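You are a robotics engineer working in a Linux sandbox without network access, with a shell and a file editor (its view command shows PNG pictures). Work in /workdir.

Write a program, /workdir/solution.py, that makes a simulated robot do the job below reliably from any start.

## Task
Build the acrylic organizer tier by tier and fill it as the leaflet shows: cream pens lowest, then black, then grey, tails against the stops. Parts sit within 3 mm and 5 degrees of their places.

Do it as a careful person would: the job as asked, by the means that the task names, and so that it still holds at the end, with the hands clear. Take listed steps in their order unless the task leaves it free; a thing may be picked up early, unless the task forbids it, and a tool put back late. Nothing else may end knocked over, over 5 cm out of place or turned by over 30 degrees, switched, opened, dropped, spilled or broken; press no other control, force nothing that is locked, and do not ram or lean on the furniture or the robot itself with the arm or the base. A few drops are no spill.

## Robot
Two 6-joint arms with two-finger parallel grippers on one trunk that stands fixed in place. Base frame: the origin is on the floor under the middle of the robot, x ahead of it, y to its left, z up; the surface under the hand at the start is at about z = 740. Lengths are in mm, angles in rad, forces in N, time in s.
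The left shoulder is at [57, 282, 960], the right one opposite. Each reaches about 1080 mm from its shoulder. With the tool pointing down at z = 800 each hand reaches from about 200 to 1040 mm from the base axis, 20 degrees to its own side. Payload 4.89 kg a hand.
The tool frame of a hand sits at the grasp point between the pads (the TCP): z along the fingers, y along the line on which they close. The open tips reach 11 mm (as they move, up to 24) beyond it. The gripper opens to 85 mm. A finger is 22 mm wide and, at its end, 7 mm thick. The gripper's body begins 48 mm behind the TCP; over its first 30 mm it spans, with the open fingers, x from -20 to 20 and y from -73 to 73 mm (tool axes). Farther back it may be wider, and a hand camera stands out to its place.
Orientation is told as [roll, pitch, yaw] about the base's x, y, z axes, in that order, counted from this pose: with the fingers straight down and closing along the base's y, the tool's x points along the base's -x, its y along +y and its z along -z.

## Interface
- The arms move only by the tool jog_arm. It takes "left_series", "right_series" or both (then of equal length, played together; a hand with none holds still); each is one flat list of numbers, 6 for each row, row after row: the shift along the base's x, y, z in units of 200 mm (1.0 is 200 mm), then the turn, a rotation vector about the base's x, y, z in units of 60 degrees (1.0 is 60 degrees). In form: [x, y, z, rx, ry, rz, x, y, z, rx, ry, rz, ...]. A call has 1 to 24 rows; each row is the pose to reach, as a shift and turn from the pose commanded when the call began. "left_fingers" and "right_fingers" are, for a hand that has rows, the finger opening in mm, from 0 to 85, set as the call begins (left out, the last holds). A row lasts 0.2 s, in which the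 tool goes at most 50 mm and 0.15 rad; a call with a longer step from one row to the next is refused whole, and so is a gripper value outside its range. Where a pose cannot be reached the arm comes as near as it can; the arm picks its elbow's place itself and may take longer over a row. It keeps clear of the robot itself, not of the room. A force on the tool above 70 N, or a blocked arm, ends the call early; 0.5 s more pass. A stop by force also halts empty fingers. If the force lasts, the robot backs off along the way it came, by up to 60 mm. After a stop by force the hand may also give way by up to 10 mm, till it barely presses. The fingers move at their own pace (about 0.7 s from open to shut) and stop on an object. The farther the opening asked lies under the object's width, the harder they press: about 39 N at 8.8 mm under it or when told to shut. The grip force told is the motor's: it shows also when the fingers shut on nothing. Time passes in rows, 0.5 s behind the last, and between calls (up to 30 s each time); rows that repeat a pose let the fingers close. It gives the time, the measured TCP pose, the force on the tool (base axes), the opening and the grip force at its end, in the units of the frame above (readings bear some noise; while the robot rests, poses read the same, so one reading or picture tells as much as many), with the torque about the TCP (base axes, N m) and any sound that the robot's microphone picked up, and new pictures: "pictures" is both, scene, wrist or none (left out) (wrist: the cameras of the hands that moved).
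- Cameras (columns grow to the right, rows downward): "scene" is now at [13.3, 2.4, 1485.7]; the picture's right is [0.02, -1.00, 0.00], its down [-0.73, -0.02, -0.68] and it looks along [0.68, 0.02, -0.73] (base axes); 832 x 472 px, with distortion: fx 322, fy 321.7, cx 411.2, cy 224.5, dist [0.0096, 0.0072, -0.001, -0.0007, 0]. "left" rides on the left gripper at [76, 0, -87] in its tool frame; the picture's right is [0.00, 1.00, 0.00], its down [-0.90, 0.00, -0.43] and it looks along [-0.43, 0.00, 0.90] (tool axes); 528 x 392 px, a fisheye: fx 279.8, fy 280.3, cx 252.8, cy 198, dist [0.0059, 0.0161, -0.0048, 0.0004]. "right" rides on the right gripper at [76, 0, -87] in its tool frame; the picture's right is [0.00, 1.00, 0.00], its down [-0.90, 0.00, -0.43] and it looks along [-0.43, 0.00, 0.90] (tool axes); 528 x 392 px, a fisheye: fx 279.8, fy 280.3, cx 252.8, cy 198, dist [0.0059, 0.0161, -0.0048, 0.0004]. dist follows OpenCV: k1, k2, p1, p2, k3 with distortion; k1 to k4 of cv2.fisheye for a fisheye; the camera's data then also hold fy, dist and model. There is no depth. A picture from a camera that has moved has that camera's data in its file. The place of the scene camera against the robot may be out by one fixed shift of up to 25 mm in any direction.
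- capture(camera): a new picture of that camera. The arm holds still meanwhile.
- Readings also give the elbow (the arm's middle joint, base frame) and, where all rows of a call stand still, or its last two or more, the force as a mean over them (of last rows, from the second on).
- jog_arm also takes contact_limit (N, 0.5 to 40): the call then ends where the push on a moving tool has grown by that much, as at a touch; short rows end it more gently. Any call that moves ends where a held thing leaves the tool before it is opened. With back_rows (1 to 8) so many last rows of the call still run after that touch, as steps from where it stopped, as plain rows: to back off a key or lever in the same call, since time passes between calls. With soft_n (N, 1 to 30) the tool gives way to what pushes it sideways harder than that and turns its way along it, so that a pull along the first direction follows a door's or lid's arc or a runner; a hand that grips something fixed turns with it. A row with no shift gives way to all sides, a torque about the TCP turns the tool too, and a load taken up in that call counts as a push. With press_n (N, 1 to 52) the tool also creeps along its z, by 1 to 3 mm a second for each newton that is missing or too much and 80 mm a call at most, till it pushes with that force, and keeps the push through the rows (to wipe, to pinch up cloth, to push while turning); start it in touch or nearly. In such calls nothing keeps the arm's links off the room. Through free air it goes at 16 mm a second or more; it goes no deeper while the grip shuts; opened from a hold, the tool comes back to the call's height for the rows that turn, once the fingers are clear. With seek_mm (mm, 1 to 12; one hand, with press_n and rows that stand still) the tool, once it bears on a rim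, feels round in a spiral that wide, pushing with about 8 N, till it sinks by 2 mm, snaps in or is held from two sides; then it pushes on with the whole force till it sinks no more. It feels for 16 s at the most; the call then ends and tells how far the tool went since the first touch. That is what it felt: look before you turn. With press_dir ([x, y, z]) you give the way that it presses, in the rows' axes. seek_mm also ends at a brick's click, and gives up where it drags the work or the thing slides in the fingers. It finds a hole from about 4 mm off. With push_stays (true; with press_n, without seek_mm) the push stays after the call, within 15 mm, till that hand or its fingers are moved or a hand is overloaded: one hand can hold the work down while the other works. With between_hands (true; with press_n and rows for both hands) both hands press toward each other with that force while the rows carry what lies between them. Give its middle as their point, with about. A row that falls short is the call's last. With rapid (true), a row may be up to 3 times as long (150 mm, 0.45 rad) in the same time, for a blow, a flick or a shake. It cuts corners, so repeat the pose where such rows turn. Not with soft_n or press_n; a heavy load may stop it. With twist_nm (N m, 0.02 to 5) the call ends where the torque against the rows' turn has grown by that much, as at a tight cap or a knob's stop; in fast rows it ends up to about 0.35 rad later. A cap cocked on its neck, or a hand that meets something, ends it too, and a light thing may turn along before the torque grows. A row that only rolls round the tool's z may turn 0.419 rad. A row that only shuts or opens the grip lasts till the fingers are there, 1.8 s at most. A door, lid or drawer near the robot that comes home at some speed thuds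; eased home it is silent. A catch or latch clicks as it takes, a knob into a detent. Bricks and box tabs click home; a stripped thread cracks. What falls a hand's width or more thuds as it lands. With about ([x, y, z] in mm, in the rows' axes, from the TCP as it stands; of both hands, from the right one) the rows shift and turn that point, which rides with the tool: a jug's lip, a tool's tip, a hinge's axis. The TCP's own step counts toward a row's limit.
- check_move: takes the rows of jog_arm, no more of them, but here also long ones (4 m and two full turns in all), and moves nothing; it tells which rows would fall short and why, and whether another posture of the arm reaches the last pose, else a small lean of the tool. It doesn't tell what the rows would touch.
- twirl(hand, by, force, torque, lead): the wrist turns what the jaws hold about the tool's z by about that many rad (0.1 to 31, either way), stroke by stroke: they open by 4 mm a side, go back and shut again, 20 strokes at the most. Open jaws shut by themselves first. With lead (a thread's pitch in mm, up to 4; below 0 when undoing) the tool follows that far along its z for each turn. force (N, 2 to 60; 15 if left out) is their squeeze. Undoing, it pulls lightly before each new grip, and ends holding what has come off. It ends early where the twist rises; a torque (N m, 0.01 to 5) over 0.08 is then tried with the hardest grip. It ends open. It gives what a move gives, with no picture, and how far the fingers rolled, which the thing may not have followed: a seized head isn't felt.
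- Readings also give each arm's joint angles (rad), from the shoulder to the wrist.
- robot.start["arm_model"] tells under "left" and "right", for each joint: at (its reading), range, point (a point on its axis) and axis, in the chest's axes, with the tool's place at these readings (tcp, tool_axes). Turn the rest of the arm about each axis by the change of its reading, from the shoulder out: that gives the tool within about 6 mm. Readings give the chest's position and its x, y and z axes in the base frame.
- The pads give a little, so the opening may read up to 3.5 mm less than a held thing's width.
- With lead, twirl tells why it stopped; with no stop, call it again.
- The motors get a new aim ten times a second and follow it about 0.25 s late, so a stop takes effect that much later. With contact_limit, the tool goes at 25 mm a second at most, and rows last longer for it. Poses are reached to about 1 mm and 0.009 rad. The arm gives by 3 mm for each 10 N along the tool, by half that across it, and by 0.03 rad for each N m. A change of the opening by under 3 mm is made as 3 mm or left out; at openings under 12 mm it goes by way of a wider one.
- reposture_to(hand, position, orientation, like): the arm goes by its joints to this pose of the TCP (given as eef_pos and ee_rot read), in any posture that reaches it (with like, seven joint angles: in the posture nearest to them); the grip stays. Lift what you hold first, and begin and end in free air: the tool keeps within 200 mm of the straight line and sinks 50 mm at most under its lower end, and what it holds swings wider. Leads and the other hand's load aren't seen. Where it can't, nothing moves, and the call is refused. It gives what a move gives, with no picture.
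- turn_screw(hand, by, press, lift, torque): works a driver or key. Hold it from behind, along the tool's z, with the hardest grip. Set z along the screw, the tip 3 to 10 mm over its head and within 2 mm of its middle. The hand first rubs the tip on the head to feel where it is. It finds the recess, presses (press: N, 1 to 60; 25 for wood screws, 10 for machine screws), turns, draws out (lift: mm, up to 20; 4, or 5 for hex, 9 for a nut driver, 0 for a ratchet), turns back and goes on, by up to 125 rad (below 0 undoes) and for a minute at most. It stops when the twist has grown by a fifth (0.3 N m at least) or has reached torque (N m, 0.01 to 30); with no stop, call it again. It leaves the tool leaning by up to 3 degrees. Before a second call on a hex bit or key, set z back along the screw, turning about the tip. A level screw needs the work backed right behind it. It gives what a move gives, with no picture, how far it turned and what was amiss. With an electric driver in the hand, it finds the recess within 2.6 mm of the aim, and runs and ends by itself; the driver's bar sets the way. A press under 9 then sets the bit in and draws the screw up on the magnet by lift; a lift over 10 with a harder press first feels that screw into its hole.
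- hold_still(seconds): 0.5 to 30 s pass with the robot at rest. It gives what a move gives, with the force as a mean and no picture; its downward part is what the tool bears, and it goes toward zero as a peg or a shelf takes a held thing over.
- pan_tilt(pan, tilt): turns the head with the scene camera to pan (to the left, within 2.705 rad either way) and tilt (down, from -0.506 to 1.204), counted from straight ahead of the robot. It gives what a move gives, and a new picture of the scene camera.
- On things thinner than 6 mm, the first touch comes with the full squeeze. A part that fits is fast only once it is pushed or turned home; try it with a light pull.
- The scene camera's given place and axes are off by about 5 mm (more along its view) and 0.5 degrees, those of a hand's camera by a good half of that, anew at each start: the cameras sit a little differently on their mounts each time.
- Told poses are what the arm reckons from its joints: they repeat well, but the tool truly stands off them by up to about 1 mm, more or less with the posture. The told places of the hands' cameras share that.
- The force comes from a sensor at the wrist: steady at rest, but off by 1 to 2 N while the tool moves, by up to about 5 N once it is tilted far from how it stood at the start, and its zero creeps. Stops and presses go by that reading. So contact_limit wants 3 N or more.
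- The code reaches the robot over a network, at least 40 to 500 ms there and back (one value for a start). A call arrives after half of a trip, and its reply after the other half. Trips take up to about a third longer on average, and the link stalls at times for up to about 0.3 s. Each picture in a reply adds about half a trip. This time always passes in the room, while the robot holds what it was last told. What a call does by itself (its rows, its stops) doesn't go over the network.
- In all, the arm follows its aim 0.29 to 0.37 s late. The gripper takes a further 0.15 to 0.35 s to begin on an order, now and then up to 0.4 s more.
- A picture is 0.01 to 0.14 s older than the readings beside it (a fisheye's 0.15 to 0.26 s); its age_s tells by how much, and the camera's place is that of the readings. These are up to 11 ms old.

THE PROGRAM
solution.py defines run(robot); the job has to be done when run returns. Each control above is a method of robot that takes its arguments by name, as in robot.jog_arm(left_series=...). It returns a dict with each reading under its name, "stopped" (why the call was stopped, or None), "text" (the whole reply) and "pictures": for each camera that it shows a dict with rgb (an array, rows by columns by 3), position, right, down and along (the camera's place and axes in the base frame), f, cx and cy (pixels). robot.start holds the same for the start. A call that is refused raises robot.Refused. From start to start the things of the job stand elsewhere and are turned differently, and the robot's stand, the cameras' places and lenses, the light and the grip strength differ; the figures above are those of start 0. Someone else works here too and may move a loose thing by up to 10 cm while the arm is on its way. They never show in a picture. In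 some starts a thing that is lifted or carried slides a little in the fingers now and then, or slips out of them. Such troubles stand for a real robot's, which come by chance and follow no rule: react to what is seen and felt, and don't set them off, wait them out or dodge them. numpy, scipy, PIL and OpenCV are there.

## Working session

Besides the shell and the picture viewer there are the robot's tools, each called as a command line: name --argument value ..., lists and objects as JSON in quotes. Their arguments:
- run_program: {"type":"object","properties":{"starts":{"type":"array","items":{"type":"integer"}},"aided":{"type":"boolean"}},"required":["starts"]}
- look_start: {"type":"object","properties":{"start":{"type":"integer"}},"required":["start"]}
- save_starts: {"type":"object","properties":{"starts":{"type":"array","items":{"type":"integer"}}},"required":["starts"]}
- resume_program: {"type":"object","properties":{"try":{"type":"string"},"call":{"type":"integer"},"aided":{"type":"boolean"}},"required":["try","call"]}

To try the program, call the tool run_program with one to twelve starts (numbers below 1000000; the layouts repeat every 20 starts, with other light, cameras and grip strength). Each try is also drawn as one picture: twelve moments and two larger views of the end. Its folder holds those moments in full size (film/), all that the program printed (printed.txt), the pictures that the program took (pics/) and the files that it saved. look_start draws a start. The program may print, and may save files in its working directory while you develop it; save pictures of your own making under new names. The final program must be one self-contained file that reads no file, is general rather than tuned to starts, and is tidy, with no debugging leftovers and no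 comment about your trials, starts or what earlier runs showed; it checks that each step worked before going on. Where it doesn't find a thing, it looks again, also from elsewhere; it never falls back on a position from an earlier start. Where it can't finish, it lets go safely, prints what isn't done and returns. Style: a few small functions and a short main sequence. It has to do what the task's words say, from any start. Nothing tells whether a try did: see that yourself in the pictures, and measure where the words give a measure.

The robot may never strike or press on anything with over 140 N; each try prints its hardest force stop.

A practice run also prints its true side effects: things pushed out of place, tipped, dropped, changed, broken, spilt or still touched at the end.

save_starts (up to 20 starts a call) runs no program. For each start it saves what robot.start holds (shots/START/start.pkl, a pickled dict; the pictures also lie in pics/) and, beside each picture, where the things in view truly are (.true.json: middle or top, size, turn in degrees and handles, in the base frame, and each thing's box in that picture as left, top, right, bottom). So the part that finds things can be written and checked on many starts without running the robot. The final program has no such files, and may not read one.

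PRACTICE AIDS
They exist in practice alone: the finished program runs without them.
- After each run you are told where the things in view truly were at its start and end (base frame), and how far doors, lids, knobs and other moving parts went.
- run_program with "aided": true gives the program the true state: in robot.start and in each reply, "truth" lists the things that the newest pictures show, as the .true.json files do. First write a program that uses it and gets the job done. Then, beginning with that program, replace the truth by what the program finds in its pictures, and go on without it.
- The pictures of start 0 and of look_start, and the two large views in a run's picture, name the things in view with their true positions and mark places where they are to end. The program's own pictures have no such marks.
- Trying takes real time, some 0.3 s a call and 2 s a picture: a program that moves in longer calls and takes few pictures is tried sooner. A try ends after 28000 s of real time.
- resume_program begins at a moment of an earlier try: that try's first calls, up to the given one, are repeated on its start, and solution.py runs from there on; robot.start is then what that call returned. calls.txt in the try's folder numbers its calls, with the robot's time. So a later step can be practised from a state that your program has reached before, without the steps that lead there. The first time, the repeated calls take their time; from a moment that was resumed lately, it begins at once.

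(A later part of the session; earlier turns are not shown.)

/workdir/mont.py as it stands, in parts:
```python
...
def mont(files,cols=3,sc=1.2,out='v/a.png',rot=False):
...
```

```bash
cd /workdir && sed -n 420,780p solution.py
```

```text
              and tinted < .065 and cap.mean() < 150 and np.ptp(cap) < .22 * (cap.max() + 30))
    return likeness.max(), colour if is_pen else None


def recognise(view, shape, finish, T):
    """T (of a pen: turned so that y points to the tail) if what is there has the part's colours, else None."""
    if shape is PEN:
        (_, colour), T = max(((read_pen(view, P), P) for P in (T, T @ HALF_TURN)), key=lambda r: r[0][0])
        return T if colour == finish else None
    half_x, half_y, top = shape.top
    along = np.linspace(-.9, .9, 15) * half_y
    face = view.colours(T, grid(np.linspace(-.6, .6, 5) * half_x, along, [top]))
    if np.isnan(face).mean() > .25:
        return None
    red, green, blue = face = np.nanmedian(face, 0)
    suits = green > 1.12 * blue and red > .97 * green if finish == 'wood' else red < 1.4 * blue
    if shape in (RISER, FALLEN[RISER]):
        riser = T if shape is RISER else T @ shape.upright
        suits &= all((view.colours(riser, grid((-1.5, 0, 1.5), (y - 1.5, y, y + 1.5), (40, 44, 48))).mean(1)
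                      < .75 * face.mean()).any() for y in (-36, 36))
    return T if suits and face.mean() > 95 else None


def distinct(view, shape, finish, fits, least):
    """Those of the fitted poses that show such a part, each part once and the clearest first."""
    found, kept = [recognise(view, shape, finish, T) for T in fits], []
    for clearness, T in sorted(((view.score(shape, T), T) for T in found if T is not None), key=lambda f: -f[0]):
        overlaps = any((abs(apply(inv(other), T[:3, 3]))[:2] < np.add(shape.top[:2], 5)).all() for other in kept)
        if clearness > least and not overlaps:
            kept.append(T)
    return kept


def sightings(view, shape, finish, z):
    """The parts of this shape and finish that stand at about height z."""
    slopes = SLOPES if shape is PEN and z > TABLE + 25 else (0,)
    turns = [pose(roll=slope) for slope in slopes] if shape.slim else (SAME, HALF_TURN)
    guesses = [T @ turn for T in rectangles(view, shape, z, 60 if shape.slim else 10) for turn in turns]
    return distinct(view, shape, finish, [fit([view], shape, T, spans=NARROW) for T in guesses], .28)


def askew(view, shape, finish, may_lie):
    """The parts of this shape and finish that lie at any height and slope, as after a fall."""
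    slopes = [pose(pitch=pitch, roll=roll) for pitch, roll in ((0, 0), (25, 0), (-25, 0), (0, 25), (0, -25))]
    layers = [[T for T in rectangles(view, shape, TABLE + rise, 20) if may_lie(shape, T)] for rise in (4, 35, 70, 105)]
    places = [T @ turn for layer in layers for T in layer[:6] for turn in (SAME, HALF_TURN)]
    fits = [fit([view], shape, T @ slope, ANYHOW, spans=WIDE) for T in places for slope in slopes]
    return distinct(view, shape, finish, [T for T in fits if may_lie(shape, T)], .42 if shape is REST else .65)


def refit(view, shape, T):
    """The best fit near T for a part whose slope is in doubt."""
    starts = (T, ANYHOW), (level(T), ANYHOW), (level(T), (9, 9, 15, .1, .1, 5))
    return max((fit([view], shape, *start, spans=WIDE) for start in starts), key=lambda P: view.score(shape, P))


def unevenness(view, T):
    """How spotty the face at T looks; a hole shows as a spot."""
    light = view.colours(T, grid((-3, 0, 3), np.arange(-4.5, 5), [0])).mean(1)
    return light.reshape(3, -1).std(1).mean() / light.mean()


def clearest(view, shape, finish, z):
    """The clearest such part at any height near z, as a camera that is off on its mount needs it; or None."""
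    found = [fit([view], shape, T, (9, 9, 9, 2, 2, 5))
             for rise in range(-12, 13, 6) for T in sightings(view, shape, finish, z + rise)[:1]]
    return max((T for T in found if view.score(shape, T) > .35), key=lambda T: view.score(shape, T), default=None)


def triangulate(views, shape, T):
    """The pose of a part that the first view shows at T, its height and slope taken from all views."""
    ray = T[:3, 3] - views[0].camera[:3, 3]
    slopes = [level(T) @ pose(roll=slope) for slope in SLOPES] + [T] * int(shape is not PEN and tilt_of(T) > 1)
    spread, leaning = ((9, 9, 6, 6, .01, 5), 0) if shape is PEN else ((9, 9, 6, 3, 1, 5), .01)
    fits = [fit(views, shape, pose(*ray * rise / ray[2]) @ P, spread) for rise in (0, -5, -10, 5, 11) for P in slopes]
    return max(fits, key=lambda P: score(views, shape, P) - .006 * abs(P - T)[2, 3] - leaning * min(tilt_of(P), 4))


def score(views, shape, T, hiding=()):
    return np.mean([view.score(shape, T, hiding) for view in views])


# ---------------------------------------------------------------- the arms

PLAY = 8                        # how much wider than a part the fingers open
IN_PADS = (1, 0, 1, 0, 1, 0)    # the ways in which a part can sit differently between the pads


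class Hand:
    """One arm with its gripper and camera."""

    def __init__(self, robot, side):
        self.robot, self.side = robot, side
        self.shoulder = np.add(robot.start['arm_model'][side]['point'][0], robot.start['chest position'])
        self.sign = np.sign(self.shoulder[1])
        self.home = pose(480, self.shoulder[1], 1000) @ DOWN
        self.offer = pose(500, 150 * self.sign, 950, roll=-45 * self.sign) @ pose(yaw=-90 * self.sign)
        self.read(robot.start)
        self.aim = self.at
        self.bracket = inv(self.at) @ camera_pose(robot.start['pictures'][side])
        self.correction, self.looks = SAME, 1
        self.gain = max(1., 200 / np.percentile(robot.start['pictures'][side]['rgb'].mean(2), 90))  # for a dim camera

    def read(self, reply):
        roll, pitch, yaw = np.degrees(reply[f'{self.side}_ee_rot'])
        self.at = pose(*reply[f'{self.side}_eef_pos'], yaw, pitch, roll) @ DOWN
        self.gap = reply[f'{self.side}_finger_gap']

    def posture(self, T):
        """The arm's heading, the wrist's turn and the reach that is left, with the tool at T."""
        wrist = T[:3, 3] - 242 * T[:3, 2] - self.shoulder
        heading = np.arctan2(wrist[1], wrist[0]) + self.sign * np.arcsin(134 / max(134, norm(wrist[:2])))
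        across = np.cos(heading) * Y - np.sin(heading) * X
        link = wrist - across * (wrist @ across) - 100 * unit(np.cross(T[:3, 2], across))
        return *np.degrees([heading, np.arctan2(-across @ T[:3, 0], across @ T[:3, 1])]), 812 - norm(link)

    def ease(self, T):
        """How far the pose is from the arm's limits; below zero it is beyond them."""
        _, turn, reach = self.posture(T)
        return min(reach, 3 * (173 - abs(turn)))

    def reachable(self, T):
        """T, or a pose near it that is within the arm's limits."""
        while self.posture(T)[2] < 5:
            T = pose(*5 * unit(self.shoulder[:2] - T[:2, 3])) @ T
        turn = self.posture(T)[1]
        return T @ pose(yaw=turn - np.clip(turn, -172, 172))

    def path(self, goal, step):
        """Poses on the straight way to the goal; the wrist turns the way that it has room for."""
        ends = []
        for T in (self.aim, goal):
            yaw = sum(self.posture(T)[:2])
            ends.append(np.r_[T[:3, 3], yaw, to_vector(pose(yaw=-yaw) @ T @ DOWN)[3:]])
        change = ends[1] - ends[0]
        count = int(max(norm(change[:3]) / step, (np.radians(abs(change[3])) + norm(change[4:])) / .135)) + 1
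        return [pose(*v[:4]) @ from_vector(np.r_[0, 0, 0, v[4:]]) @ DOWN for v in np.linspace(*ends, count + 1)[1:]]

    def move(self, goal, step=35, fingers=None, wait=1, **options):
        """Goes straight to the goal; tells whether it got there."""
        path = self.path(goal, step) + [goal] * wait
        if fingers is not None:
            options[f'{self.side}_fingers'] = float(fingers)
        for first in range(0, len(path), 22):
            start, part = self.aim, path[first:first + 22]
            rows = [np.r_[(T - start)[:3, 3] / 200, to_vector(T @ inv(start))[3:] * 3 / np.pi] for T in part]
            reply = self.robot.jog_arm(**{f'{self.side}_series': np.ravel(rows).tolist()}, **options)
            self.read(reply)
            if reply['stopped'] or 'out of reach' in reply['text']:
                self.aim = self.at
                return False
            self.aim = part[-1]
        return True

    def seize(self, shape, T, grasp):
        """Feels its way to the grasp and shuts on the part at T; gives the part's pose in the tool frame.

        If the fingers don't get far enough or don't close on the part's width, the hand backs off and gives None.
        """
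        self.move(backed(grasp, 36), wait=0)
        short = 0 if self.move(grasp, 5, contact_limit=6) else apart(self.at, grasp)[0]
        if short < shape.spare:
            self.move(backed(self.aim, 1.5 * (short > 0)), fingers=0, wait=0)
        if abs(self.gap - shape.width) > 2.5:
            return self.release(min(85, max(self.gap, shape.width) + PLAY))
        return from_vector(to_vector(inv(self.look().tool) @ grasp) * IN_PADS) @ inv(grasp) @ T

    def release(self, opening):
        self.move(self.aim, fingers=opening, wait=2)
        self.move(self.reachable(backed(self.aim, 45)), 10, wait=0)

    def park(self):
        for T in (at_height(self.aim, max(self.aim[2, 3], self.home[2, 3])), self.home):
            if max(apart(self.aim, T)) > 3:
                self.move(self.reachable(T))

    def look(self):
        """Takes a picture; the camera's place in it also tells the tool's pose more finely than the readings do."""
        picture = self.robot.capture(camera=self.side)['pictures'][self.side]
        self.looks += 1
        difference = to_vector(inv(self.at @ self.bracket) @ camera_pose(picture))
        self.bracket = self.bracket @ from_vector(difference / self.looks)
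        view = View(picture, self)
        self.aim = self.aim @ from_vector(to_vector(inv(self.aim) @ view.tool) / 2)
        return view


# ---------------------------------------------------------------- the job

class Unfinished(Exception):
    """The job can't go on."""


@dataclass(eq=False)
class Step:
    """A part as the leaflet has it: its place on the base, and the pins that it goes onto."""
    shape: Shape
    finish: str
    place: np.ndarray
    pins: Shape = None


def leaflet():
    def onto(sides, z0, z1):
        return Shape('pins', np.array([edge for x in sides for edge in pins(x, z0, z1)]))

    steps = []
    for tier, colour in enumerate(('cream', 'black', 'grey')):
        z = BOARD + tier * TIER
        steps += [Step(PEN, colour, pose(x, 29, z + 5.15, roll=-8.2) @ pose(0, -49.2, 6)) for x in NOTCHES]
        side = (RISER, 'acrylic') if tier < 2 else (RAIL, 'wood')
        steps += [Step(*side, pose(x, 0, z), onto([x], z - .7, z + (7 if tier else 10))) for x in SIDES]
        if tier < 2:
            steps.append(Step(REST, 'acrylic', pose(z=z + TIER - PLATE), onto(SIDES, z + 37.5, z + 49)))
    return steps


def together(steps):
    """The parts of these steps as one shape, in the frame of the base."""
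    return Shape('tier', np.vstack([step.shape.edges_at(step.place) for step in steps]))


def grasps(shape, T):
    """The poses in which a hand takes the part at T by its top, the finger tips off the table."""
    top = level(T) if shape is PEN or tilt_of(T) < 3 else T
    found = [top @ grip @ turn @ DOWN for grip in shape.grips for turn in (SAME, HALF_TURN)]
    return [at_height(P, max(P[2, 3], TABLE + 1.5 + tip_reach(shape.width))) for P in found]


def room(shape, grasp, points):
    """How far the hand, on its way down to this grasp, stays from the points."""
    q = apply(inv(grasp), points)
    boxes = [*hand_boxes(shape.width + PLAY), ((-42, -42, -300), (42, 42, -64)), ((40, -28, -130), (108, 28, -62))]
    outside = [np.maximum(np.subtract(low, q) * (1, 1, 0), q - high).clip(0) for low, high in boxes]
    return norm(outside, axis=2).min()


@dataclass
class Load:
    """A part in the hand: where it lay, and its pose in the tool frame."""
    shape: Shape
    origin: np.ndarray
    held: np.ndarray


SPACE = (-300, -520), (205, 520)    # to work in, from the base; behind it stands the leaflet, beside it a wall
STATIONS = grid((540, 680, 430), range(-400, 401, 200))
PROBES = [(r * np.cos(a), r * np.sin(a)) for r, count in ((0, 1), (1.1, 6), (2.2, 11), (3.2, 16))
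          for a in np.linspace(0, 2 * np.pi, count, endpoint=False)]


class Job:
    def __init__(self, robot):
        self.hands = Hand(robot, 'left'), Hand(robot, 'right')
        self.steps, self.built = leaflet(), [Step(BASE, 'wood', SAME)]
        self.hand, self.load, self.base, self.space, self.views = None, None, None, None, []
        self.last_seen, self.astray, self.missed = {}, set(), []

    # ---- what is built so far

    def left_to_do(self):
        return [step for step in self.steps if step not in self.built]

    def top_tier(self):
        """The highest deck and the parts that stand on it."""
        return self.built[max(i for i, step in enumerate(self.built) if step.shape in (BASE, REST)):]

    def standing(self, steps, but=None):
        return [(step.shape, self.base @ step.place) for step in steps if step is not but]

    def points(self, steps):
        return np.vstack([apply(T, shape.edges[:, :3]) for shape, T in self.standing(steps)])

    def top(self):
        return TABLE if self.base is None else self.points(self.built)[:, 2].max()

    def ceiling(self):
        """The height above which nothing is in the way."""
        return max(TABLE + 70, self.top() + 20)

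    def over_base(self, T, margin=0):
        return (abs(apply(inv(self.base), T[:3, 3])[:2]) < np.add(BASE.top[:2], margin)).all()

    def in_space(self, T):
        return (self.space[0] < T[:2, 3]).all() and (T[:2, 3] < self.space[1]).all()

    def masks(self, view, shape, T):
        """Whether the organizer stands before the part at T, or in its place."""
        sight, top = np.linspace(apply(T, shape.top[2] * Z), view.camera[:3, 3], 60), self.top()
        return any(self.over_base(pose(*p), 10) for p in sight if p[2] < top + 10)

    def may_lie(self, shape, T):
        """Whether a loose part can lie at T: within reach from above, and not where one is built in."""
        deck = self.top_tier()[0]
        lowest = TABLE + (deck.place[2, 3] + deck.shape.top[2] if self.over_base(T) else 0) - 5
        highest = self.ceiling() if self.over_base(T, 40) else TABLE + 70
        built_in = any(other is shape and (abs(apply(inv(P), T[:3, 3])) < (7, 40, 25)).all()
                       and abs(wrap(2 * (yaw_of(T) - yaw_of(P)))) < 12 for other, P in self.standing(self.built))
        return self.in_space(T) and lowest < T[2, 3] < highest and tilt_of(T) < 47 and not built_in

    def final_room(self, shape, T):
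        """The room for taking the part at T once the organizer stands at its full height."""
        return room(shape, grasps(shape, T)[0], self.points(self.steps))

    # ---- getting about

    def idle_hand(self):
        return self.hands[self.hand is self.hands[0]]

    def use(self, hand):
        if hand is not self.hand:
            for other in self.hands:
                if other is not hand:
                    other.park()
            self.hand, self.views = hand, []

    def travel(self, goal, fingers=None):
        """Goes up till the fingers and their load clear everything, across, and down to the goal."""
        hand, z = self.hand, self.ceiling() + 25
        if self.load:
            hangs = max(T[2, 3] - self.load.shape.edges_at(T @ self.load.held)[:, 2].min() for T in (hand.aim, goal))
            z = self.ceiling() + 15 + hangs
        for T in [backed(P, max(0, z - P[2, 3]) / -P[2, 2]) for P in (hand.aim, goal)]:
            if max(apart(hand.aim, T)) > 3 and max(apart(T, goal)) > 3 and not hand.move(hand.reachable(T), wait=0):
                return False
        return hand.move(hand.reachable(goal), fingers=fingers, wait=2)

    def look_from(self, goal):
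        self.travel(goal, None if self.load else 85)
        return self.hand.look()

    def look_down(self, T, yaw, aside, height):
        """A view of the place T from that height, the hand turned to yaw and shifted aside."""
        return self.look_from(pose(*T[:2, 3], max(T[2, 3] + height, self.ceiling() + 25), yaw) @ pose(10, aside) @ DOWN)

    # ---- finding things

    def overviews(self, near):
        """Views of the table, from over this place first and then from farther and farther off."""
        others = sorted(STATIONS, key=lambda station: norm(station - near))
        for x, y, z in [(near[0] - 60, near[1], 1000), *((x, y, 1070) for x, y in others)]:
            goal = pose(x, y, z) @ DOWN
            self.use(max(self.hands, key=lambda hand: hand.ease(goal) + 150 * (hand is self.hand)))
            yield self.look_from(goal)

    def loose_parts(self, view, step):
        """The parts for this step that the view shows in the trays or on the table, clear and cramped ones first."""
        shape = step.shape
        found = sightings(view, shape, step.finish, TABLE + (16 if shape is PEN else 4))
        found = [T for T in found if self.in_space(T) and not self.masks(view, shape, T)]
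        best = max((view.score(shape, T) for T in found), default=0)
        found.sort(key=lambda T: self.final_room(shape, T) + 1000 * (view.score(shape, T) < .7 * best))
        return [(shape, T) for T in found]

    def stray_parts(self, view, step):
        """The parts for this step that lie out of place on the organizer, on other parts, tilted or fallen over."""
        shape, finish, found = step.shape, step.finish, []
        if shape in FALLEN:
            found += [(FALLEN[shape], T) for T in askew(view, FALLEN[shape], finish, self.may_lie)]
        if shape is not PEN:
            anywhere = askew(view, shape, finish, self.may_lie)
```

```bash
cd /workdir && sed -n 780,1114p solution.py
```

```text
            anywhere = askew(view, shape, finish, self.may_lie)
            found += [(shape, T) for T in anywhere if tilt_of(T) > 4 or T[2, 3] > TABLE + 15]
        on_deck = sightings(view, shape, finish, (self.base @ step.place)[2, 3])
        found += [(shape, T) for T in on_deck if self.over_base(T, 40) and self.may_lie(shape, T)]
        return sorted(found, key=lambda part: -view.score(*part))

    def free_spot(self, view, shape, T):
        """The nearest place to the left or right of T where the view shows bare table, well off the organizer."""
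        around_base = grid((-100, 100), range(-70, 71, 10), [0]), grid(range(-90, 91, 10), (-80, 80), [0])
        table = np.nanmedian(view.colours(self.base, np.vstack(around_base)), 0)
        patch = grid(*(np.arange(-half - 30, half + 31, 3) for half in shape.top[:2]), [0])
        for shift in sorted(grid((-100, -50, 0), range(-500, 501, 20)), key=norm):
            spot = at_height(pose(*shift) @ level(T), TABLE)
            bare = norm(unit(view.colours(spot, patch)) - unit(table), axis=1) < .08
            in_reach = self.in_space(spot) and self.hand.posture(raised(spot, 150) @ DOWN)[2] > 0
            if in_reach and bare.mean() > .99 and self.final_room(shape, spot) > 50:
                return spot
        return None

    def find_base(self):
        """Looks for the organizer by its highest deck; a pen rest far from where it stood is a loose one."""
        deck = self.top_tier()[0]
        for view in self.overviews(np.array([600, 70]) if self.base is None else self.base[:2, 3]):
            T = clearest(view, deck.shape, deck.finish, TABLE + deck.place[2, 3])
            if T is not None and (deck.shape is BASE or norm((T - self.base)[:2, 3]) < 130):
                self.base = at_height(level(T), TABLE)
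                if self.space is None:
                    self.space = (self.base[:2, 3] + SPACE).clip((300, -np.inf))
                return
        if self.base is None:
            raise Unfinished('the base was not found')

    def calibrate(self, hand):
        """Finds how the hand's camera sits on its mount, from views of the bare base."""
        for _ in range(3):
            self.use(hand)
            hand.correction, heading = SAME, hand.posture(self.base @ DOWN)[0]
            views = [self.look_down(self.base, heading + turn, aside, height)
                     for turn, aside, height in ((-110, 0, 130), (0, -30, 170), (0, 25, 90), (110, 0, 130))]
            seen = [clearest(view, BASE, 'wood', TABLE) for view in views]
            if all(T is not None for T in seen):
                matches = [view.match(BASE, T, 1.5) for view, T in zip(views, seen)]
                scores = [view.score(BASE, T) for view, T in zip(views, seen)]
                T = prior = at_height(level(seen[0]), TABLE)
                for tolerance in (30, 8, 2, .7, .5, .45):
                    T = solve(matches, T, prior, FLAT, tolerance, calibrate=True)
                    if tolerance < 8:
                        matches = [view.match(BASE, T, 2) for view in views]
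                if all(view.score(BASE, T) > .8 * alone for view, alone in zip(views, scores)):
                    self.base = T
                    return
            self.find_base()
        raise Unfinished(f'the {hand.side} camera could not be calibrated')

    def measure(self, turn):
        """Measures the highest tier from two sides, with the hand turned by so much; tells whether it was seen."""
        tier, yaw = self.top_tier(), yaw_of(self.hand.aim) + turn
        deck, whole, hiding = tier[0], together(tier), self.standing(tier)
        self.views = [self.look_down(self.base @ deck.place, yaw, aside, 100) for aside in (-35, 35)]
        T = fit(self.views, whole, self.base, FLAT, hiding, (7, *MEDIUM))
        seen = min(view.score(whole, T, hiding) for view in self.views) > .3
        if seen:
            self.base = fit(self.views, deck.shape, T @ deck.place, FLAT, hiding[1:], NARROW) @ inv(deck.place)
        return seen

    def survey(self, turn=0):
        """Measures the organizer, and looks for it anew if it isn't where it stood."""
        hand = self.hand
        for _ in range(3):
            if self.measure(turn) or self.measure(90):
                return
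            self.find_base()
            self.use(hand)
        raise Unfinished('the organizer could not be measured')

    def sits_right(self, step):
        """Whether the last survey shows this part in its place."""
        shape, place, others = step.shape, self.base @ step.place, self.standing(self.top_tier(), but=step)
        starts = [place @ pose(y=y) for y in (0, -4, -8)] if shape is PEN else [place]
        spread = 4, 4, 3, 2, .01 if shape is PEN else 2, 3
        fits = [fit(self.views, shape, start, spread, others, spans) for start in starts for spans in (NARROW, MEDIUM)]
        T = max(fits, key=lambda P: score(self.views, shape, P, others))
        x, y, z, *turn = to_vector(inv(place) @ T)
        readings = [recognise(view, shape, step.finish, T) for view in self.views]
        backward = all(P is not None and P[:3, 1] @ T[:3, 1] < 0 for P in readings)
        low, high = (-2, 3) if shape is PEN else (-2.5, 2.5)
        near = abs(x) < 2.5 and low < y < high and abs(z) < 3.5 and np.degrees(norm(turn)) < 3
        return near and not backward and score(self.views, shape, T, others) > (.25 if shape is PEN else .4)

    # ---- handling things

    def choose(self, shape, T, goals, hands):
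        """The hand, its pose at the part and the part's goal that leave the arm and the hand most room."""
        def merit(option):
            hand, grasp, goal = option
            ease = min(hand.ease(raised(P, by)) for P in (grasp, goal @ inv(T) @ grasp) for by in (0, 40))
            clearance = min(room(shape, grasp, obstacles), 20)
            own_side = hand.sign * (T - self.base)[1, 3] > 0
            misses = sum(max(apart(grasp, other)) < 15 for other in self.missed)
            return 3 * min(ease, 8) + min(ease, 40) / 4 + clearance + 12 * own_side - 10 * misses

        obstacles = self.points(self.built)
        return max(((hand, grasp, goal) for hand in hands for grasp in grasps(shape, T)
                    for goal in (goals if shape.upright is None else [hand.offer])), key=merit)

    def inspect(self, shape, finish, guess, goals):
        """Measures a part from close by, with the hand ending over it; None if it isn't there or can't be got at."""
        hand, least = self.hand, .36 if shape is PEN else .5
        over = at_height(self.choose(shape, guess, goals, [hand])[1], guess[2, 3])
        first = self.look_down(over, yaw_of(over), 40, 95 + shape.top[2])
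        if shape is not PEN and tilt_of(guess) > 4:
            found = [refit(first, shape, guess)]
        else:
            found = sightings(first, shape, finish, guess[2, 3])
        found = [T for T in found if first.score(shape, T) > .36 and self.may_lie(shape, T)]
        if not found:
            return None
        T = min(found, key=lambda P: apart(P, guess)[0])
        grasp = self.choose(shape, T, goals, [hand])[1]
        clear = room(shape, backed(grasp, 36), self.points(self.built)) > 0
        if not (clear and self.travel(backed(grasp, 55), shape.width + PLAY)):
            return None
        views = first, hand.look()
        T = recognise(views[1], shape, finish, triangulate(views, shape, T))
        return T if T is not None and score(views, shape, T) > least and self.may_lie(shape, T) else None

    def pick(self, shape, T, grasp):
        hand = self.hand
        if max(apart(hand.aim, backed(grasp, 55))) > 12:
            self.travel(backed(grasp, 55))
        held = hand.seize(shape, T, grasp)
        if held is None:
            self.missed.append(grasp)
        else:
            self.load = Load(shape, T, held)
            hand.move(backed(hand.aim, 40), 10, wait=0)

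    def holds(self):
        return self.load is not None and self.hand.gap > self.load.shape.width - 2.5

    def carry(self, T):
        """Brings the load to T; tells whether it is there and still held."""
        return self.holds() and self.travel(T @ inv(self.load.held)) and self.holds()

    def let_go(self):
        """Opens the fingers, between pens only a little, and backs off."""
        self.hand.release(self.load.shape.width + (4 if self.load.shape is PEN else 7))
        self.load = None

    def hand_over(self, bar, goals):
        """Passes a fallen bar to the other hand, which takes it by its top; gives the goal that suits.

        Which side of a rail is its top shows only here: if the other hand sees the holes, the rail is turned round.
        """
        giver, taker, fallen = self.hand, self.idle_hand(), self.load
        for turn in (SAME, HALF_TURN):
            taker.park()
            if not self.carry(giver.offer @ turn):
                return None
            T = giver.at @ fallen.held @ turn @ fallen.shape.upright
            free_end = -np.sign((inv(T) @ giver.at)[1, 3])
            _, grasp, goal = self.choose(replace(bar, grips=[pose(y=16 * free_end) @ bar.grips[0]]), T, goals, [taker])
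            taker.move(backed(grasp, 60), fingers=bar.width + 2 * PLAY, wait=2)
            if bar is RISER or unevenness(taker.look(), T @ pose(0, 36 * free_end, bar.top[2])) < .05:
                break
        held = taker.seize(bar, T, grasp)
        if held is None:
            return taker.park()
        self.let_go()
        self.use(taker)
        self.load = Load(bar, level(fallen.origin), held)
        self.survey()
        return goal

    def slide(self):
        """How far the load has slid down between the fingers."""
        view, load = self.hand.look(), self.load
        return max(np.arange(0, 30, .25), key=lambda z: view.score(load.shape, view.tool @ pose(z=z) @ load.held))

    def base_has_moved(self):
        """Whether the highest tier, as far as the load lets it be seen, is no longer where it was surveyed."""
        view, tier = self.hand.look(), self.top_tier()
        hiding = [*self.standing(tier), (self.load.shape, view.tool @ self.load.held)]
        T = fit([view], together(tier), self.base, FLAT, hiding, NARROW)
        return self.load.shape.slim and view.score(together(tier), T, hiding) < .1

    def seat(self, step, turn):
        """Brings the load to its place and feels it home; tells whether it got there."""
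        place = step.place @ turn
        if not self.carry(raised(self.base @ place, 28)) or self.base_has_moved():
            return False
        return self.lay_in(place) if step.shape is PEN else self.push_on(step.pins, place)

    def lay_in(self, place):
        """Lowers the pen into its notches short of the stop wall, and slides it against the wall."""
        hand = self.hand
        short, home = (raised(self.base @ place @ pose(y=y) @ inv(self.load.held), .4) for y in (-3.5, .7))
        hand.move(raised(short, 26), 10)
        early = not hand.move(short, 2, contact_limit=5)
        if not self.holds() or hand.at[2, 3] > short[2, 3] + 7:
            return False
        return hand.move(raised(home, early * (hand.at[2, 3] + 1 - short[2, 3])), 1)

    def push_on(self, pins, place):
        """Lowers the load onto its pins; where it lands on them instead, it is tried a little aside."""
        hand = self.hand
        frame = fit(self.views, pins, self.base, (.8, .8, .05, .02, .02, .8), self.standing(self.top_tier()), NARROW)
        for x, y in PROBES:
            goal = frame @ pose(x, y) @ place @ inv(self.load.held)
            hand.move(at_height(goal, hand.aim[2, 3]), 10)
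            if hand.move(raised(goal, -7), 2, contact_limit=5) or not self.holds():
                break
            short = hand.at[2, 3] - goal[2, 3]
            slid = 0 if short < 4 else self.slide()
            if short < max(4, 2 + slid):
                return True
            hand.move(raised(hand.aim, 7), 10, wait=0)
            if slid > 12:
                break
        return False

    def set_down(self, T):
        """Lays the load down at T."""
        if self.carry(raised(T, 36)):
            self.hand.move(raised(T, -.5) @ inv(self.load.held), 3, contact_limit=5)
        self.let_go()

    def take(self, shape, finish, guess, goals):
        """Tries to take the part that was seen at guess; gives the goal that suits its grasp."""
        self.use(self.choose(shape, guess, goals, self.hands)[0])
        if not self.views:
            self.survey()
        T = self.inspect(shape, finish, guess, goals)
        if T is None:
            return None
        _, grasp, goal = self.choose(shape, T, goals, [self.hand])
        self.last_seen[shape, finish] = T
        self.pick(shape, T, grasp)
        return goal

    def fetch(self, step, goals):
        """Looks for a part for the step till one is there for the taking; gives the goal that suits."""
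        near = self.last_seen.get((step.shape, step.finish), self.base)[:2, 3]
        for thorough in (step in self.astray, True):
            for view in self.overviews(near):
                strays = self.stray_parts(view, step) if thorough else []
                for shape, guess in strays[:3] + self.loose_parts(view, step)[:4]:
                    goal = self.take(shape, step.finish, guess, goals)
                    if goal is not None:
                        return goal
        raise Unfinished(f'no loose {step.finish} {step.shape.name} was found')

    def lose(self, step, T):
        """Notes that the part for this step lies somewhere near T, perhaps fallen."""
        self.astray.add(step)
        self.last_seen[step.shape, step.finish] = T

    def verify(self):
        """Takes back the steps whose parts aren't seen in their places, from whichever side and by either hand."""
        deck, *parts = self.top_tier()
        doubted = parts or [deck] * (deck.shape is REST)
        for hand, turn in product((self.hand, self.idle_hand()), (0, 180)):
            self.use(hand)
            self.survey(turn)
            doubted = [step for step in doubted if not self.sits_right(step)]
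            if not doubted:
                return
        for step in doubted:
            self.built.remove(step)
            self.lose(step, self.base @ step.place)

    def install(self, step):
        """One try at a step."""
        place = self.base @ step.place
        goals = [place, place @ HALF_TURN] if step.shape in (RISER, RAIL) else [place]
        goal = self.fetch(step, goals)
        if not self.load:
            return self.astray.add(step)
        if self.load.shape is not step.shape:
            goal = self.hand_over(step.shape, goals)
        if goal is not None and self.seat(step, inv(place) @ goal):
            self.let_go()
            self.built.append(step)
        elif self.holds():
            self.set_down(self.load.origin)
        else:
            self.load = None
            self.lose(step, self.hand.at)
        self.verify()

    def make_room(self):
        """Moves rails that could not be reached beside the finished tiers out onto the bare table."""
        step = self.steps[-1]
        for _ in range(3):
            view = next(self.overviews(self.base[:2, 3]))
            rails = [T for _, T in self.loose_parts(view, step) if view.score(RAIL, T) > .45]
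            cramped = [T for T in rails if self.final_room(RAIL, T) < 15]
            if not cramped:
                return
            aside = cramped[0][:2, 3] + (0, 2 * (cramped[0] - self.base)[1, 3])
            spot = self.free_spot(next(self.overviews(aside)), RAIL, cramped[0])
            goal = None if spot is None else self.take(RAIL, 'wood', cramped[0], [spot, spot @ HALF_TURN])
            if self.load:
                self.set_down(goal)

    def build(self):
        tries = Counter()
        while self.left_to_do():
            step = self.left_to_do()[0]
            tries[step] += 1
            if tries[step] > 7:
                raise Unfinished(f'a {step.finish} {step.shape.name} could not be put in its place')
            self.install(step)

    def finish(self):
        """Lays down what is still held, clears the hands and tells what isn't done."""
        if self.holds():
            self.set_down(self.load.origin)
        for hand in self.hands:
            hand.park()
        for step in self.left_to_do():
            print(f'Not done: {step.finish} {step.shape.name} at {step.place[:3, 3].round()} on the base.')


def run(robot):
    job = Job(robot)
    try:
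        job.find_base()
        for hand in job.hands:
            job.calibrate(hand)
        job.make_room()
        job.build()
    except (Unfinished, robot.Refused) as reason:
        print(f'Stopped: {reason}.')
    job.finish()
```

```bash
cd /workdir && cat offl.py hs.py s5.py s6.py r4.py r5.py gains.py; ls; cat smoke.py ed.py
```

```text
import sys,glob,json,cv2,numpy as np,importlib.util,pickle,os
cv2.setNumThreads(1)
spec=importlib.util.spec_from_file_location('S',os.environ.get('SOL','src_023_solution.py')); S=importlib.util.module_from_spec(spec); sys.modules['S']=S; spec.loader.exec_module(S)
from numpy.linalg import inv,norm
from scipy.spatial.transform import Rotation
def fmt(T): return ' '.join('%.1f'%x for x in np.r_[T[:3,3], Rotation.from_matrix(T[:3,:3]).as_euler('xyz',degrees=True)])
class H:
    def __init__(s):
        s.bracket=np.eye(4); s.bracket[:3,:3]=np.array([[0,1,0],[-.9043,0,-.4269],[-.4269,0,.9043]]).T; s.bracket[:3,3]=76,0,-87
        s.correction=np.eye(4); s.gap=85; s.gain=1.
def meta(f): return json.load(open(f[:-3]+'json'))
num=lambda f:int(f.split('/')[-1].split('_')[0]); side=lambda f:f[:-4].split('_')[-1]
class Run:
    def __init__(s,d):
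        s.d=d; s.fs=sorted([f for f in glob.glob(d+'/pics/*.png') if '/000_' not in f],key=num)
        s.hands={'left':H(),'right':H()}; s.tool=[S.camera_pose(meta(f))@inv(s.hands['left'].bracket) for f in s.fs]
        for k,h in s.hands.items(): h.gain=max(1.,200/np.percentile(cv2.imread(f'{d}/pics/000_{k}.png').mean(2),90))
        c=d+'/cal.pkl'; c='v/cal_'+d.split('/')[-1]+'.pkl'
        if os.path.exists(c):
            cs,s.base=pickle.load(open(c,'rb'))
            for k in cs: s.hands[k].correction=cs[k]
            return
        for sd,h in s.hands.items():
            idx=[i for i,f in enumerate(s.fs) if side(f)==sd]
            k=max(k for k in range(min(16,len(idx)-4)) if all(abs(s.tool[idx[k+j]][2,3]-z)<4 for j,z in enumerate((870,910,835,870))))
            views=[s.view(i) for i in idx[k:k+4]]
            seen=[S.clearest(v,S.BASE,'wood',740) for v in views]
            matches=[v.match(S.BASE,T,1.5) for v,T in zip(views,seen)]
            T=prior=S.at_height(S.level(seen[0]),740)
            for tol in (30,8,2,.7,.5,.45):
                T=S.solve(matches,T,prior,S.FLAT,tol,calibrate=True)
                if tol<8: matches=[v.match(S.BASE,T,2) for v in views]
            s.base=T
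        pickle.dump(({k:h.correction for k,h in s.hands.items()},s.base),open(c,'wb'))
    def idx(s,n): return [num(f) for f in s.fs].index(n)
    def view(s,i,gap=85):
        f=s.fs[i]; h=s.hands[side(f)]; h.gap=gap; p=meta(f); p['rgb']=cv2.imread(f)[...,::-1].copy(); return S.View(p,h)
    def surveys(s):
        o=[]
        for i in range(len(s.fs)-1):
            if side(s.fs[i])==side(s.fs[i+1]):
                v=S.to_vector(inv(s.tool[i])@s.tool[i+1])
                if abs(abs(v[1])-70)<2.5 and norm(v[[0,2]])<2.5 and norm(v[3:])<.03:
                    z=s.tool[i][2,3]; o.append((i,0 if z<875 else 1 if z<917 else 2))
        return o
    def grabs(s):
        """indices of pictures taken right after shutting on something"""
        o=[]
        for i in range(1,len(s.fs)-1):
            v=S.to_vector(inv(s.tool[i-1])@s.tool[i])
            if side(s.fs[i])==side(s.fs[i-1]) and abs(v[2]-55)<9 and norm(v[:2])<14 and s.tool[i][2,3]<870: o.append(i)
        return o
"""offline harness: every survey of a run with the steps built by then"""
from offl import *
def states(R):
    """[(picture index, number of steps built, base pose)]"""
    c='v/st_'+R.d.split('/')[-1]+'.pkl'
    if os.path.exists(c): return pickle.load(open(c,'rb'))
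    sv=dict(R.surveys()); G=R.grabs(); steps=S.leaflet(); base=R.base; n=0; out=[]; last=0
    for i in sorted(sv):
        if i-1 in sv and out and out[-1][0]==i-1: continue
        for g in G:
            if last<g<i and g+1<i and norm(R.tool[g+1][:2,3]-base[:2,3])<90 and R.tool[g+1][2,3]<R.tool[i][2,3]+5 and n<20:
                if not (R.d.endswith('025_start6021') and n==7): n+=1
        last=i
        built=[S.Step(S.BASE,'wood',np.eye(4))]+steps[:n]
        deck,*parts=built[max(k for k,s in enumerate(built) if s.shape in (S.BASE,S.REST)):]
        views=[R.view(i),R.view(i+1)]; st=[(p.shape,base@p.place) for p in parts]
        T=S.fit(views,deck.shape,base@deck.place,S.FLAT,st,(7,*S.MEDIUM)); nb=T@inv(deck.place)
        if S.apart(nb,base)[0]>8: continue
        out.append((i,n,base,nb)); base=nb
    pickle.dump(out,open(c,'wb')); return out
def tier(n):
    built=[S.Step(S.BASE,'wood',np.eye(4))]+S.leaflet()[:n]
    return built[max(k for k,s in enumerate(built) if s.shape in (S.BASE,S.REST)):]
def one(d):
    R=Run(d); return d[-4:],[(n) for i,n,_,_ in states(R)]
if __name__=='__main__':
    from multiprocessing import Pool
    with Pool(2) as p:
        for r in p.imap(one,sorted(glob.glob('runs/023*')+glob.glob('runs/025*'))): print(r[0],*r[1],flush=True)
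from offl import *
from mont import mont
import re
src=open(os.environ['SOL']).read()
f=src[src.index('def read_pen'):src.index('def recognise')].replace("return likeness.max(), colour if is_pen else None","return likeness.max(), (colour, bool(is_pen), likeness.round(2).tolist(), 'br %.2f ptp %.0f tint %.3f cap %.0f capptp %.2f'%(brighter,np.ptp(light[rings]),tinted,cap.mean(),np.ptp(cap)/(cap.max()+30)))").replace('def read_pen','def rp')
exec(f,S.__dict__)
R=Run('runs/'+sys.argv[1]); ims=[]
for n in map(int,sys.argv[2:]):
    v=R.view(R.idx(n)); c=[S.fit([v],S.PEN,T,spans=S.NARROW) for T in S.rectangles(v,S.PEN,756,60)]
    c=sorted([T for T in c if norm(T[:2,3]-v.tool[:2,3])<70],key=lambda T:-v.score(S.PEN,T))[:2]
    for T in c: print(n,fmt(T),round(v.score(S.PEN,T),2),max((S.rp(v,P) for P in (T,T@S.HALF_TURN)),key=lambda r:r[0])[1])
    ims.append(cv2.imread(R.fs[R.idx(n)])[20:260,130:400])
mont(ims[:4],4,1.8)
from offl import *
src=open(os.environ['SOL']).read()
f=src[src.index('def read_pen'):src.index('def recognise')].replace("return likeness.max(), colour if is_pen else None","return likeness.max(), (colour, bool(is_pen), 'lk %.2f br %.2f ptp %.0f tint %.3f cap %s capptp %.2f'%(likeness.max(),brighter,np.ptp(light[rings]),tinted,cap.round(),np.ptp(cap)/(cap.max()+30)))").replace('def read_pen','def rp')
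exec(f,S.__dict__)
R=Run('runs/'+sys.argv[1])
pens=[(768,-293),(764,-209),(767,-265),(611,-271)]
for n in map(int,sys.argv[2:]):
    v=R.view(R.idx(n)); C=[S.fit([v],S.PEN,T,spans=S.NARROW) for T in S.rectangles(v,S.PEN,756,60)]
    for p in pens:
        c=sorted([T for T in C if norm((T[:2,3]-p)*(.3,1))<5],key=lambda T:-v.score(S.PEN,T))[:1]
        for T in c: print(n,p,fmt(T)[:14],round(v.score(S.PEN,T),2),max((S.rp(v,P) for P in (T,T@S.HALF_TURN)),key=lambda r:r[0])[1])
        if not c: print(n,p,'none')
from offl import *
from multiprocessing import Pool
def one(d):
    R=Run(d); sv=dict(R.surveys()); G=set(R.grabs()); o=[]; i=0
    while i<len(R.fs):
        f=R.fs[i]
        if i in sv:
            im=cv2.imread(f); sat=(im.min(2)>=250).mean()
            o.append(f'S{sv[i]}{side(f)[0]}'+(f'({sat*100:.0f})' if sat>.02 else '')); i+=2; continue
        o.append(f'[{num(f)}]' if i in G else '.'); i+=1
    return d[-4:]+' '+''.join(o)
if __name__=='__main__':
    with Pool(2) as p:
        for r in p.imap(one,sorted(glob.glob(f'runs/{sys.argv[1]}*'))): print(r,flush=True)
from hs import *
from multiprocessing import Pool
def old(views,*a):
    g=[v.glare for v in views]
    for v in views: v.glare=v.glare*0
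    r=S.score(views,*a)
    for v,x in zip(views,g): v.glare=x
    return r
def one(d):
    R=Run(d); rec=[]
    for i,n,prev,base in states(R):
        views=[R.view(i),R.view(i+1)]; tt=tier(n); deck=tt[0]
        for s in tt:
            place=base@s.place; others=[(p.shape,base@p.place) for p in tt if p is not s]; pen=s.shape is S.PEN
            starts=[place@S.pose(y=y) for y in (0,-4,-8)] if pen else [place]
            fits=[S.fit(views,s.shape,a,(4,4,3,2,.01 if pen else 2,3),others,sp) for a in starts for sp in (S.NARROW,S.MEDIUM)]
            P=max(fits,key=lambda P:S.score(views,s.shape,P,others)); v=S.to_vector(inv(place)@P)
            rd=[S.recognise(w,s.shape,s.finish,P) for w in views]
            back=all(Q is not None and Q[:3,1]@P[:3,1]<0 for Q in rd)
            rec.append(dict(run=int(d[-4:]),pic=num(R.fs[i]),n=n,name=s.shape.name,x0=s.place[0,3],v=v[:3],a=np.degrees(norm(v[3:])),new=S.score(views,s.shape,P,others),old=old(views,s.shape,P,others),back=back,lo=min(w.score(s.shape,place,others) for w in views),k=float(views[0].tool[:3,0]@base[:3,1])))
    return rec
if __name__=='__main__':
    A=[]
    with Pool(2) as p:
        for r in p.imap(one,sorted(sum([glob.glob(f'runs/{a}*') for a in sys.argv[1:]],[]))): A+=r
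    pickle.dump(A,open('v/r5.pkl','wb'))
import cv2,numpy as np,glob,re,sys
o={}
for d in glob.glob('runs/*')+glob.glob('shots/*'):
    n=int(re.search(r'(\d+)$',d).group(1))
    try: ims=[cv2.imread(glob.glob(f'{d}/pics/000_{s}.png')[0]) for s in('left','right')]
    except Exception: continue
    if d.startswith('runs') and len(glob.glob(d+'/pics/*.png'))<100: continue
    o[n]=[((im/255.)**2.2).mean() for im in ims]+[d[0]]
a=np.array([v[:2] for v in o.values()]); print(len(o),np.percentile(a,[0,2,10,50,90,98,100]).round(3),'corr',np.corrcoef(np.log(a.T))[0,1].round(2))
f=lambda ks:' '.join('%d%s(%.2f %.2f)'%(k,o[k][2],*o[k][:2]) for k in ks)
print('max',f(sorted(o,key=lambda k:-max(o[k][:2]))[:14]))
print('both',f(sorted(o,key=lambda k:-min(o[k][:2]))[:8]))
print('dark',f(sorted(o,key=lambda k:min(o[k][:2]))[:10]))
c1.py
c2.py
curves.pkl
d1.py
dbg.py
drop.py
ed.py
g1.py
g2.pkl
g2.py
gains.py
geo.py
hs.py
inhand.pkl
lastv.py
lg.sh
lib.py
meas.py
mk.sh
mont.py
mot.py
o1.py
o10.py
o11.py
o12.py
o13.py
o14.py
o15.py
o16.py
o17.py
o18.py
o19.py
o2.py
o3.py
o4.py
o5.py
o6.py
o7.py
o8.py
o9.py
off.py
offl.py
p1.py
p2.py
p3.py
p4.py
p5.py
p6.py
pc.pkl
pens.pkl
pics
proto.py
q1.py
q2.py
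q3.py
q4.py
q5.py
q6.py
q7.py
q8.py
q9.py
r1.py
r2.py
r3.py
r4.py
r5.py
r6.py
r7.py
r8.py
r9.py
runs
rv.py
s1.py
s2.py
s3.py
s4.py
s5.py
s6.py
seq.py
shots
smoke.py
solution.py
src
src_012
src_014
src_018
src_023
src_023_solution.py
src_025
src_025_solution.py
src_031
src_033
src_033_solution.py
st.py
start0
summ.py
t1.py
t2.py
t3.py
tdrag.py
v
from o2 import *
v=mkview('shots/6/pics/000_left.png')
print('base',fmt(clearest(v,BASE,'wood',TABLE)))
for sh,f,z in ((RAIL,'wood',744),(RISER,'acrylic',744),(REST,'acrylic',744),(PEN,'black',756)):
    t=time.time(); print(sh.name,[(int(T[0,3]),int(T[1,3]),round(v.score(sh,T),2)) for T in sightings(v,sh,f,z)],round(time.time()-t,1))
import ast,builtins
tree=ast.parse(src); names={n.id for n in ast.walk(tree) if isinstance(n,ast.Name) and isinstance(n.ctx,ast.Load)}
defined={n.id for n in ast.walk(tree) if isinstance(n,ast.Name) and not isinstance(n.ctx,ast.Load)}|{a.arg for n in ast.walk(tree) if isinstance(n,ast.arguments) for a in n.args+n.kwonlyargs+[x for x in (n.vararg,n.kwarg) if x]}|{n.name for n in ast.walk(tree) if isinstance(n,(ast.FunctionDef,ast.ClassDef,ast.ExceptHandler))}
print('undefined',names-defined-set(dir(builtins))-{'np','cv2','inv','norm','Rotation','dataclass','replace','Counter','product'},'unused',{n.name for n in ast.walk(tree) if isinstance(n,ast.FunctionDef)}-names-{n.attr for n in ast.walk(tree) if isinstance(n,ast.Attribute)})
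at={n.attr for n in ast.walk(tree) if isinstance(n,ast.Attribute) and isinstance(n.value,ast.Name) and n.value.id in('self','job','hand','view','load')}
st={n.attr for n in ast.walk(tree) if isinstance(n,ast.Attribute) and isinstance(n.ctx,ast.Store)}
print('attrs?',at-st-defined)
def sub(f,a,b,n=1):
    f={'a':'src/a_geometry.py','b':'src/b_parts.py','c':'src/c_vision.py','d':'src/d_hand.py','e':'src/e_job.py'}.get(f,f)
    s=open(f).read(); assert s.count(a)==n,(f,a,s.count(a))
    open(f,'w').write(s.replace(a,b))
def between(f,a,b,new):
    f={'a':'src/a_geometry.py','b':'src/b_parts.py','c':'src/c_vision.py','d':'src/d_hand.py','e':'src/e_job.py'}.get(f,f)
    s=open(f).read(); assert s.count(a)==1,(f,a,s.count(a)); i=s.index(a); j=s.index(b,i+1) if b else len(s)
    open(f,'w').write(s[:i]+new+s[j:])
```

```bash
cd /workdir && ls runs/033_start8000 && ls runs/033_start8000/pics | head -8 && ls runs/033_start8000/pics | wc -l && nproc && free -g | head -2 && df -h . | tail -1 && ls shots | tr '\n' ' ' && ls shots/7001 shots/7001/pics && cat mont.py && cat meas.py | head -40
```

```text
calls.txt
film
film.png
pics
printed.txt
solution.py
000_left.json
000_left.png
000_right.json
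000_right.png
000_scene.json
000_scene.png
004_left.json
004_left.png
382
2
               total        used        free      shared  buff/cache   available
Mem:               3           0           3           0           0           3
/dev/vda        252G  9.3G   72G  12% /
0 1 10 11 12 13 14 15 16 17 18 19 2 3 4 5 6 7 7000 7001 7002 7003 7004 7005 7006 7007 7008 7009 7010 7011 7012 7013 7014 7015 7016 7017 7018 7019 7020 7021 7022 7023 7024 7025 7026 7027 7028 7029 7030 7031 7032 7033 7034 7035 7036 7037 7038 7039 7040 7041 7042 7043 7044 7045 7046 7047 7048 7049 7050 7051 7052 7053 7054 7055 7056 7057 7058 7059 8 9 shots/7001:
pics
start.pkl

shots/7001/pics:
000_left.json
000_left.png
000_left.true.json
000_right.json
000_right.png
000_right.true.json
000_scene.json
000_scene.png
000_scene.true.json
import sys,cv2,numpy as np
def mont(files,cols=3,sc=1.2,out='v/a.png',rot=False):
    ims=[]
    for f in files:
        im=cv2.imread(f) if isinstance(f,str) else f
        if rot: im=im[::-1,::-1].copy()
        im=cv2.resize(im,None,fx=sc,fy=sc,interpolation=cv2.INTER_CUBIC)
        if isinstance(f,str): cv2.putText(im,f.split('/')[-1][:-4],(3,14),0,0.5,(0,255,255),1)
        ims.append(im)
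    H=max(i.shape[0] for i in ims); W=max(i.shape[1] for i in ims)
    ims=[np.pad(i,((0,H-i.shape[0]),(0,W-i.shape[1]),(0,0))) for i in ims]
    while len(ims)%cols: ims.append(ims[0]*0)
    cv2.imwrite(out,np.vstack([np.hstack(ims[i:i+cols]) for i in range(0,len(ims),cols)]))
if __name__=='__main__':
    mont(sys.argv[5:],int(sys.argv[2]),float(sys.argv[3]),sys.argv[1],int(sys.argv[4]))
"""offline: measure all parts from the last survey of every tier"""
import sys,glob,json,cv2,numpy as np,importlib.util
from multiprocessing import Pool
cv2.setNumThreads(1)
spec=importlib.util.spec_from_file_location('S',__import__('os').environ.get('SOL','v/cand.py')); S=importlib.util.module_from_spec(spec); sys.modules['S']=S; spec.loader.exec_module(S)
from numpy.linalg import inv,norm
class H:
    def __init__(s):
        s.bracket=np.eye(4); s.bracket[:3,:3]=np.array([[0,1,0],[-.9043,0,-.4269],[-.4269,0,.9043]]).T; s.bracket[:3,3]=76,0,-87
        s.correction=np.eye(4); s.gap=85; s.gain=1.
def meta(f): return json.load(open(f[:-3]+'json'))
def load(f,h):
    p=meta(f); p['rgb']=cv2.imread(f)[...,::-1].copy(); return S.View(p,h)
def one(d):
    out=[]
    fs=sorted([f for f in glob.glob(d+'/pics/*.png') if '/000_' not in f],key=lambda f:int(f.split('/')[-1].split('_')[0]))
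    hands={'left':H(),'right':H()}; side=lambda f:f[:-4].split('_')[-1]
    tool=[S.camera_pose(meta(f))@inv(hands['left'].bracket) for f in fs]
    for sd,h in hands.items():
        idx=[i for i,f in enumerate(fs) if side(f)==sd]
        k=max(k for k in range(min(16,len(idx)-4)) if all(abs(tool[idx[k+j]][2,3]-z)<4 for j,z in enumerate((870,910,835,870))))
        views=[load(fs[i],h) for i in idx[k:k+4]]
        seen=[S.clearest(v,S.BASE,'wood',740) for v in views]
        matches=[v.match(S.BASE,T,1.5) for v,T in zip(views,seen)]
        T=prior=S.at_height(S.level(seen[0]),740)
        for tol in (30,8,2,.7,.5,.45):
            T=S.solve(matches,T,prior,S.FLAT,tol,calibrate=True)
            if tol<8: matches=[v.match(S.BASE,T,2) for v in views]
        base=T
    pairs={}
    for i in range(len(fs)-1):
        if side(fs[i])==side(fs[i+1]):
            v=S.to_vector(inv(tool[i])@tool[i+1])
            if abs(abs(v[1])-70)<2.5 and norm(v[[0,2]])<2.5 and norm(v[3:])<.03:
                z=tool[i][2,3]; pairs[0 if z<875 else 1 if z<917 else 2]=i
    steps=S.leaflet()
    for tier,i in sorted(pairs.items()):
        views=[load(fs[j],hands[side(fs[j])]) for j in (i,i+1)]
        deck=S.Step(S.BASE,'wood',np.eye(4)) if tier==0 else steps[7*tier-1]
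        parts=steps[7*tier:7*tier+6]
```

```bash
cd /workdir && cat > w1.py <<'EOF'
from offl import *
from mont import mont
ds=sorted(glob.glob('runs/033*'))
mont([f'{d}/pics/000_{s}.png' for d in ds[:8] for s in ('left','right')],4,.72)
EOF
SOL=v/cand.py python3 w1.py; cat shots/7001/pics/000_left.true.json | head -c 1500
```

```text
{"time_s": 0.0, "things": [{"name": "organizer base", "centre": [506.0, 180.0, 760.0], "size": [168.0, 126.0, 40.0], "yaw": 23.0, "tilt": 0, "foot_top_z": [740.0, 780.0], "box": [69, 74, 186, 203]}, {"name": "sign pen", "centre": [450.0, -131.0, 756.0], "size": [12.0, 12.0, 138.0], "yaw": 87.0, "tilt": 90, "foot_top_z": [750.0, 762.0], "box": [-24, 88, 10, 165]}, {"name": "sign pen", "centre": [610.0, -56.0, 756.0], "size": [12.0, 12.0, 138.0], "yaw": -93.0, "tilt": 90, "foot_top_z": [750.0, 762.0], "box": [24, 169, 45, 234]}, {"name": "sign pen", "centre": [602.0, -196.0, 756.0], "size": [12.0, 12.0, 138.0], "yaw": 87.0, "tilt": 90, "foot_top_z": [750.0, 762.0], "box": [-17, 168, 4, 227]}, {"name": "sign pen", "centre": [453.0, -75.0, 756.0], "size": [12.0, 12.0, 138.0], "yaw": 87.0, "tilt": 90, "foot_top_z": [750.0, 762.0], "box": [-7, 85, 27, 165]}, {"name": "acrylic riser", "centre": [482.0, 411.0, 769.0], "size": [12.0, 104.0, 50.0], "yaw": -89.0, "tilt": 0, "foot_top_z": [744.0, 794.0], "box": [266, 90, 278, 166]}, {"name": "acrylic riser", "centre": [618.0, 412.0, 769.0], "size": [12.0, 104.0, 50.0], "yaw": -89.0, "tilt": 0, "foot_top_z": [744.0, 794.0], "box": [265, 177, 276, 245]}, {"name": "acrylic pen rest", "centre": [481.0, 519.0, 757.0], "size": [158.0, 112.0, 26.0], "yaw": -89.0, "tilt": 0, "foot_top_z": [744.0, 770.0], "box": [288, 88, 396, 169]}, {"name": "technical pen", "centre": [455.0, -47.0, 756.0], "size": [12.0, 12.0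, 138.0], "yaw": 87.0, "tilt": 90, "
```

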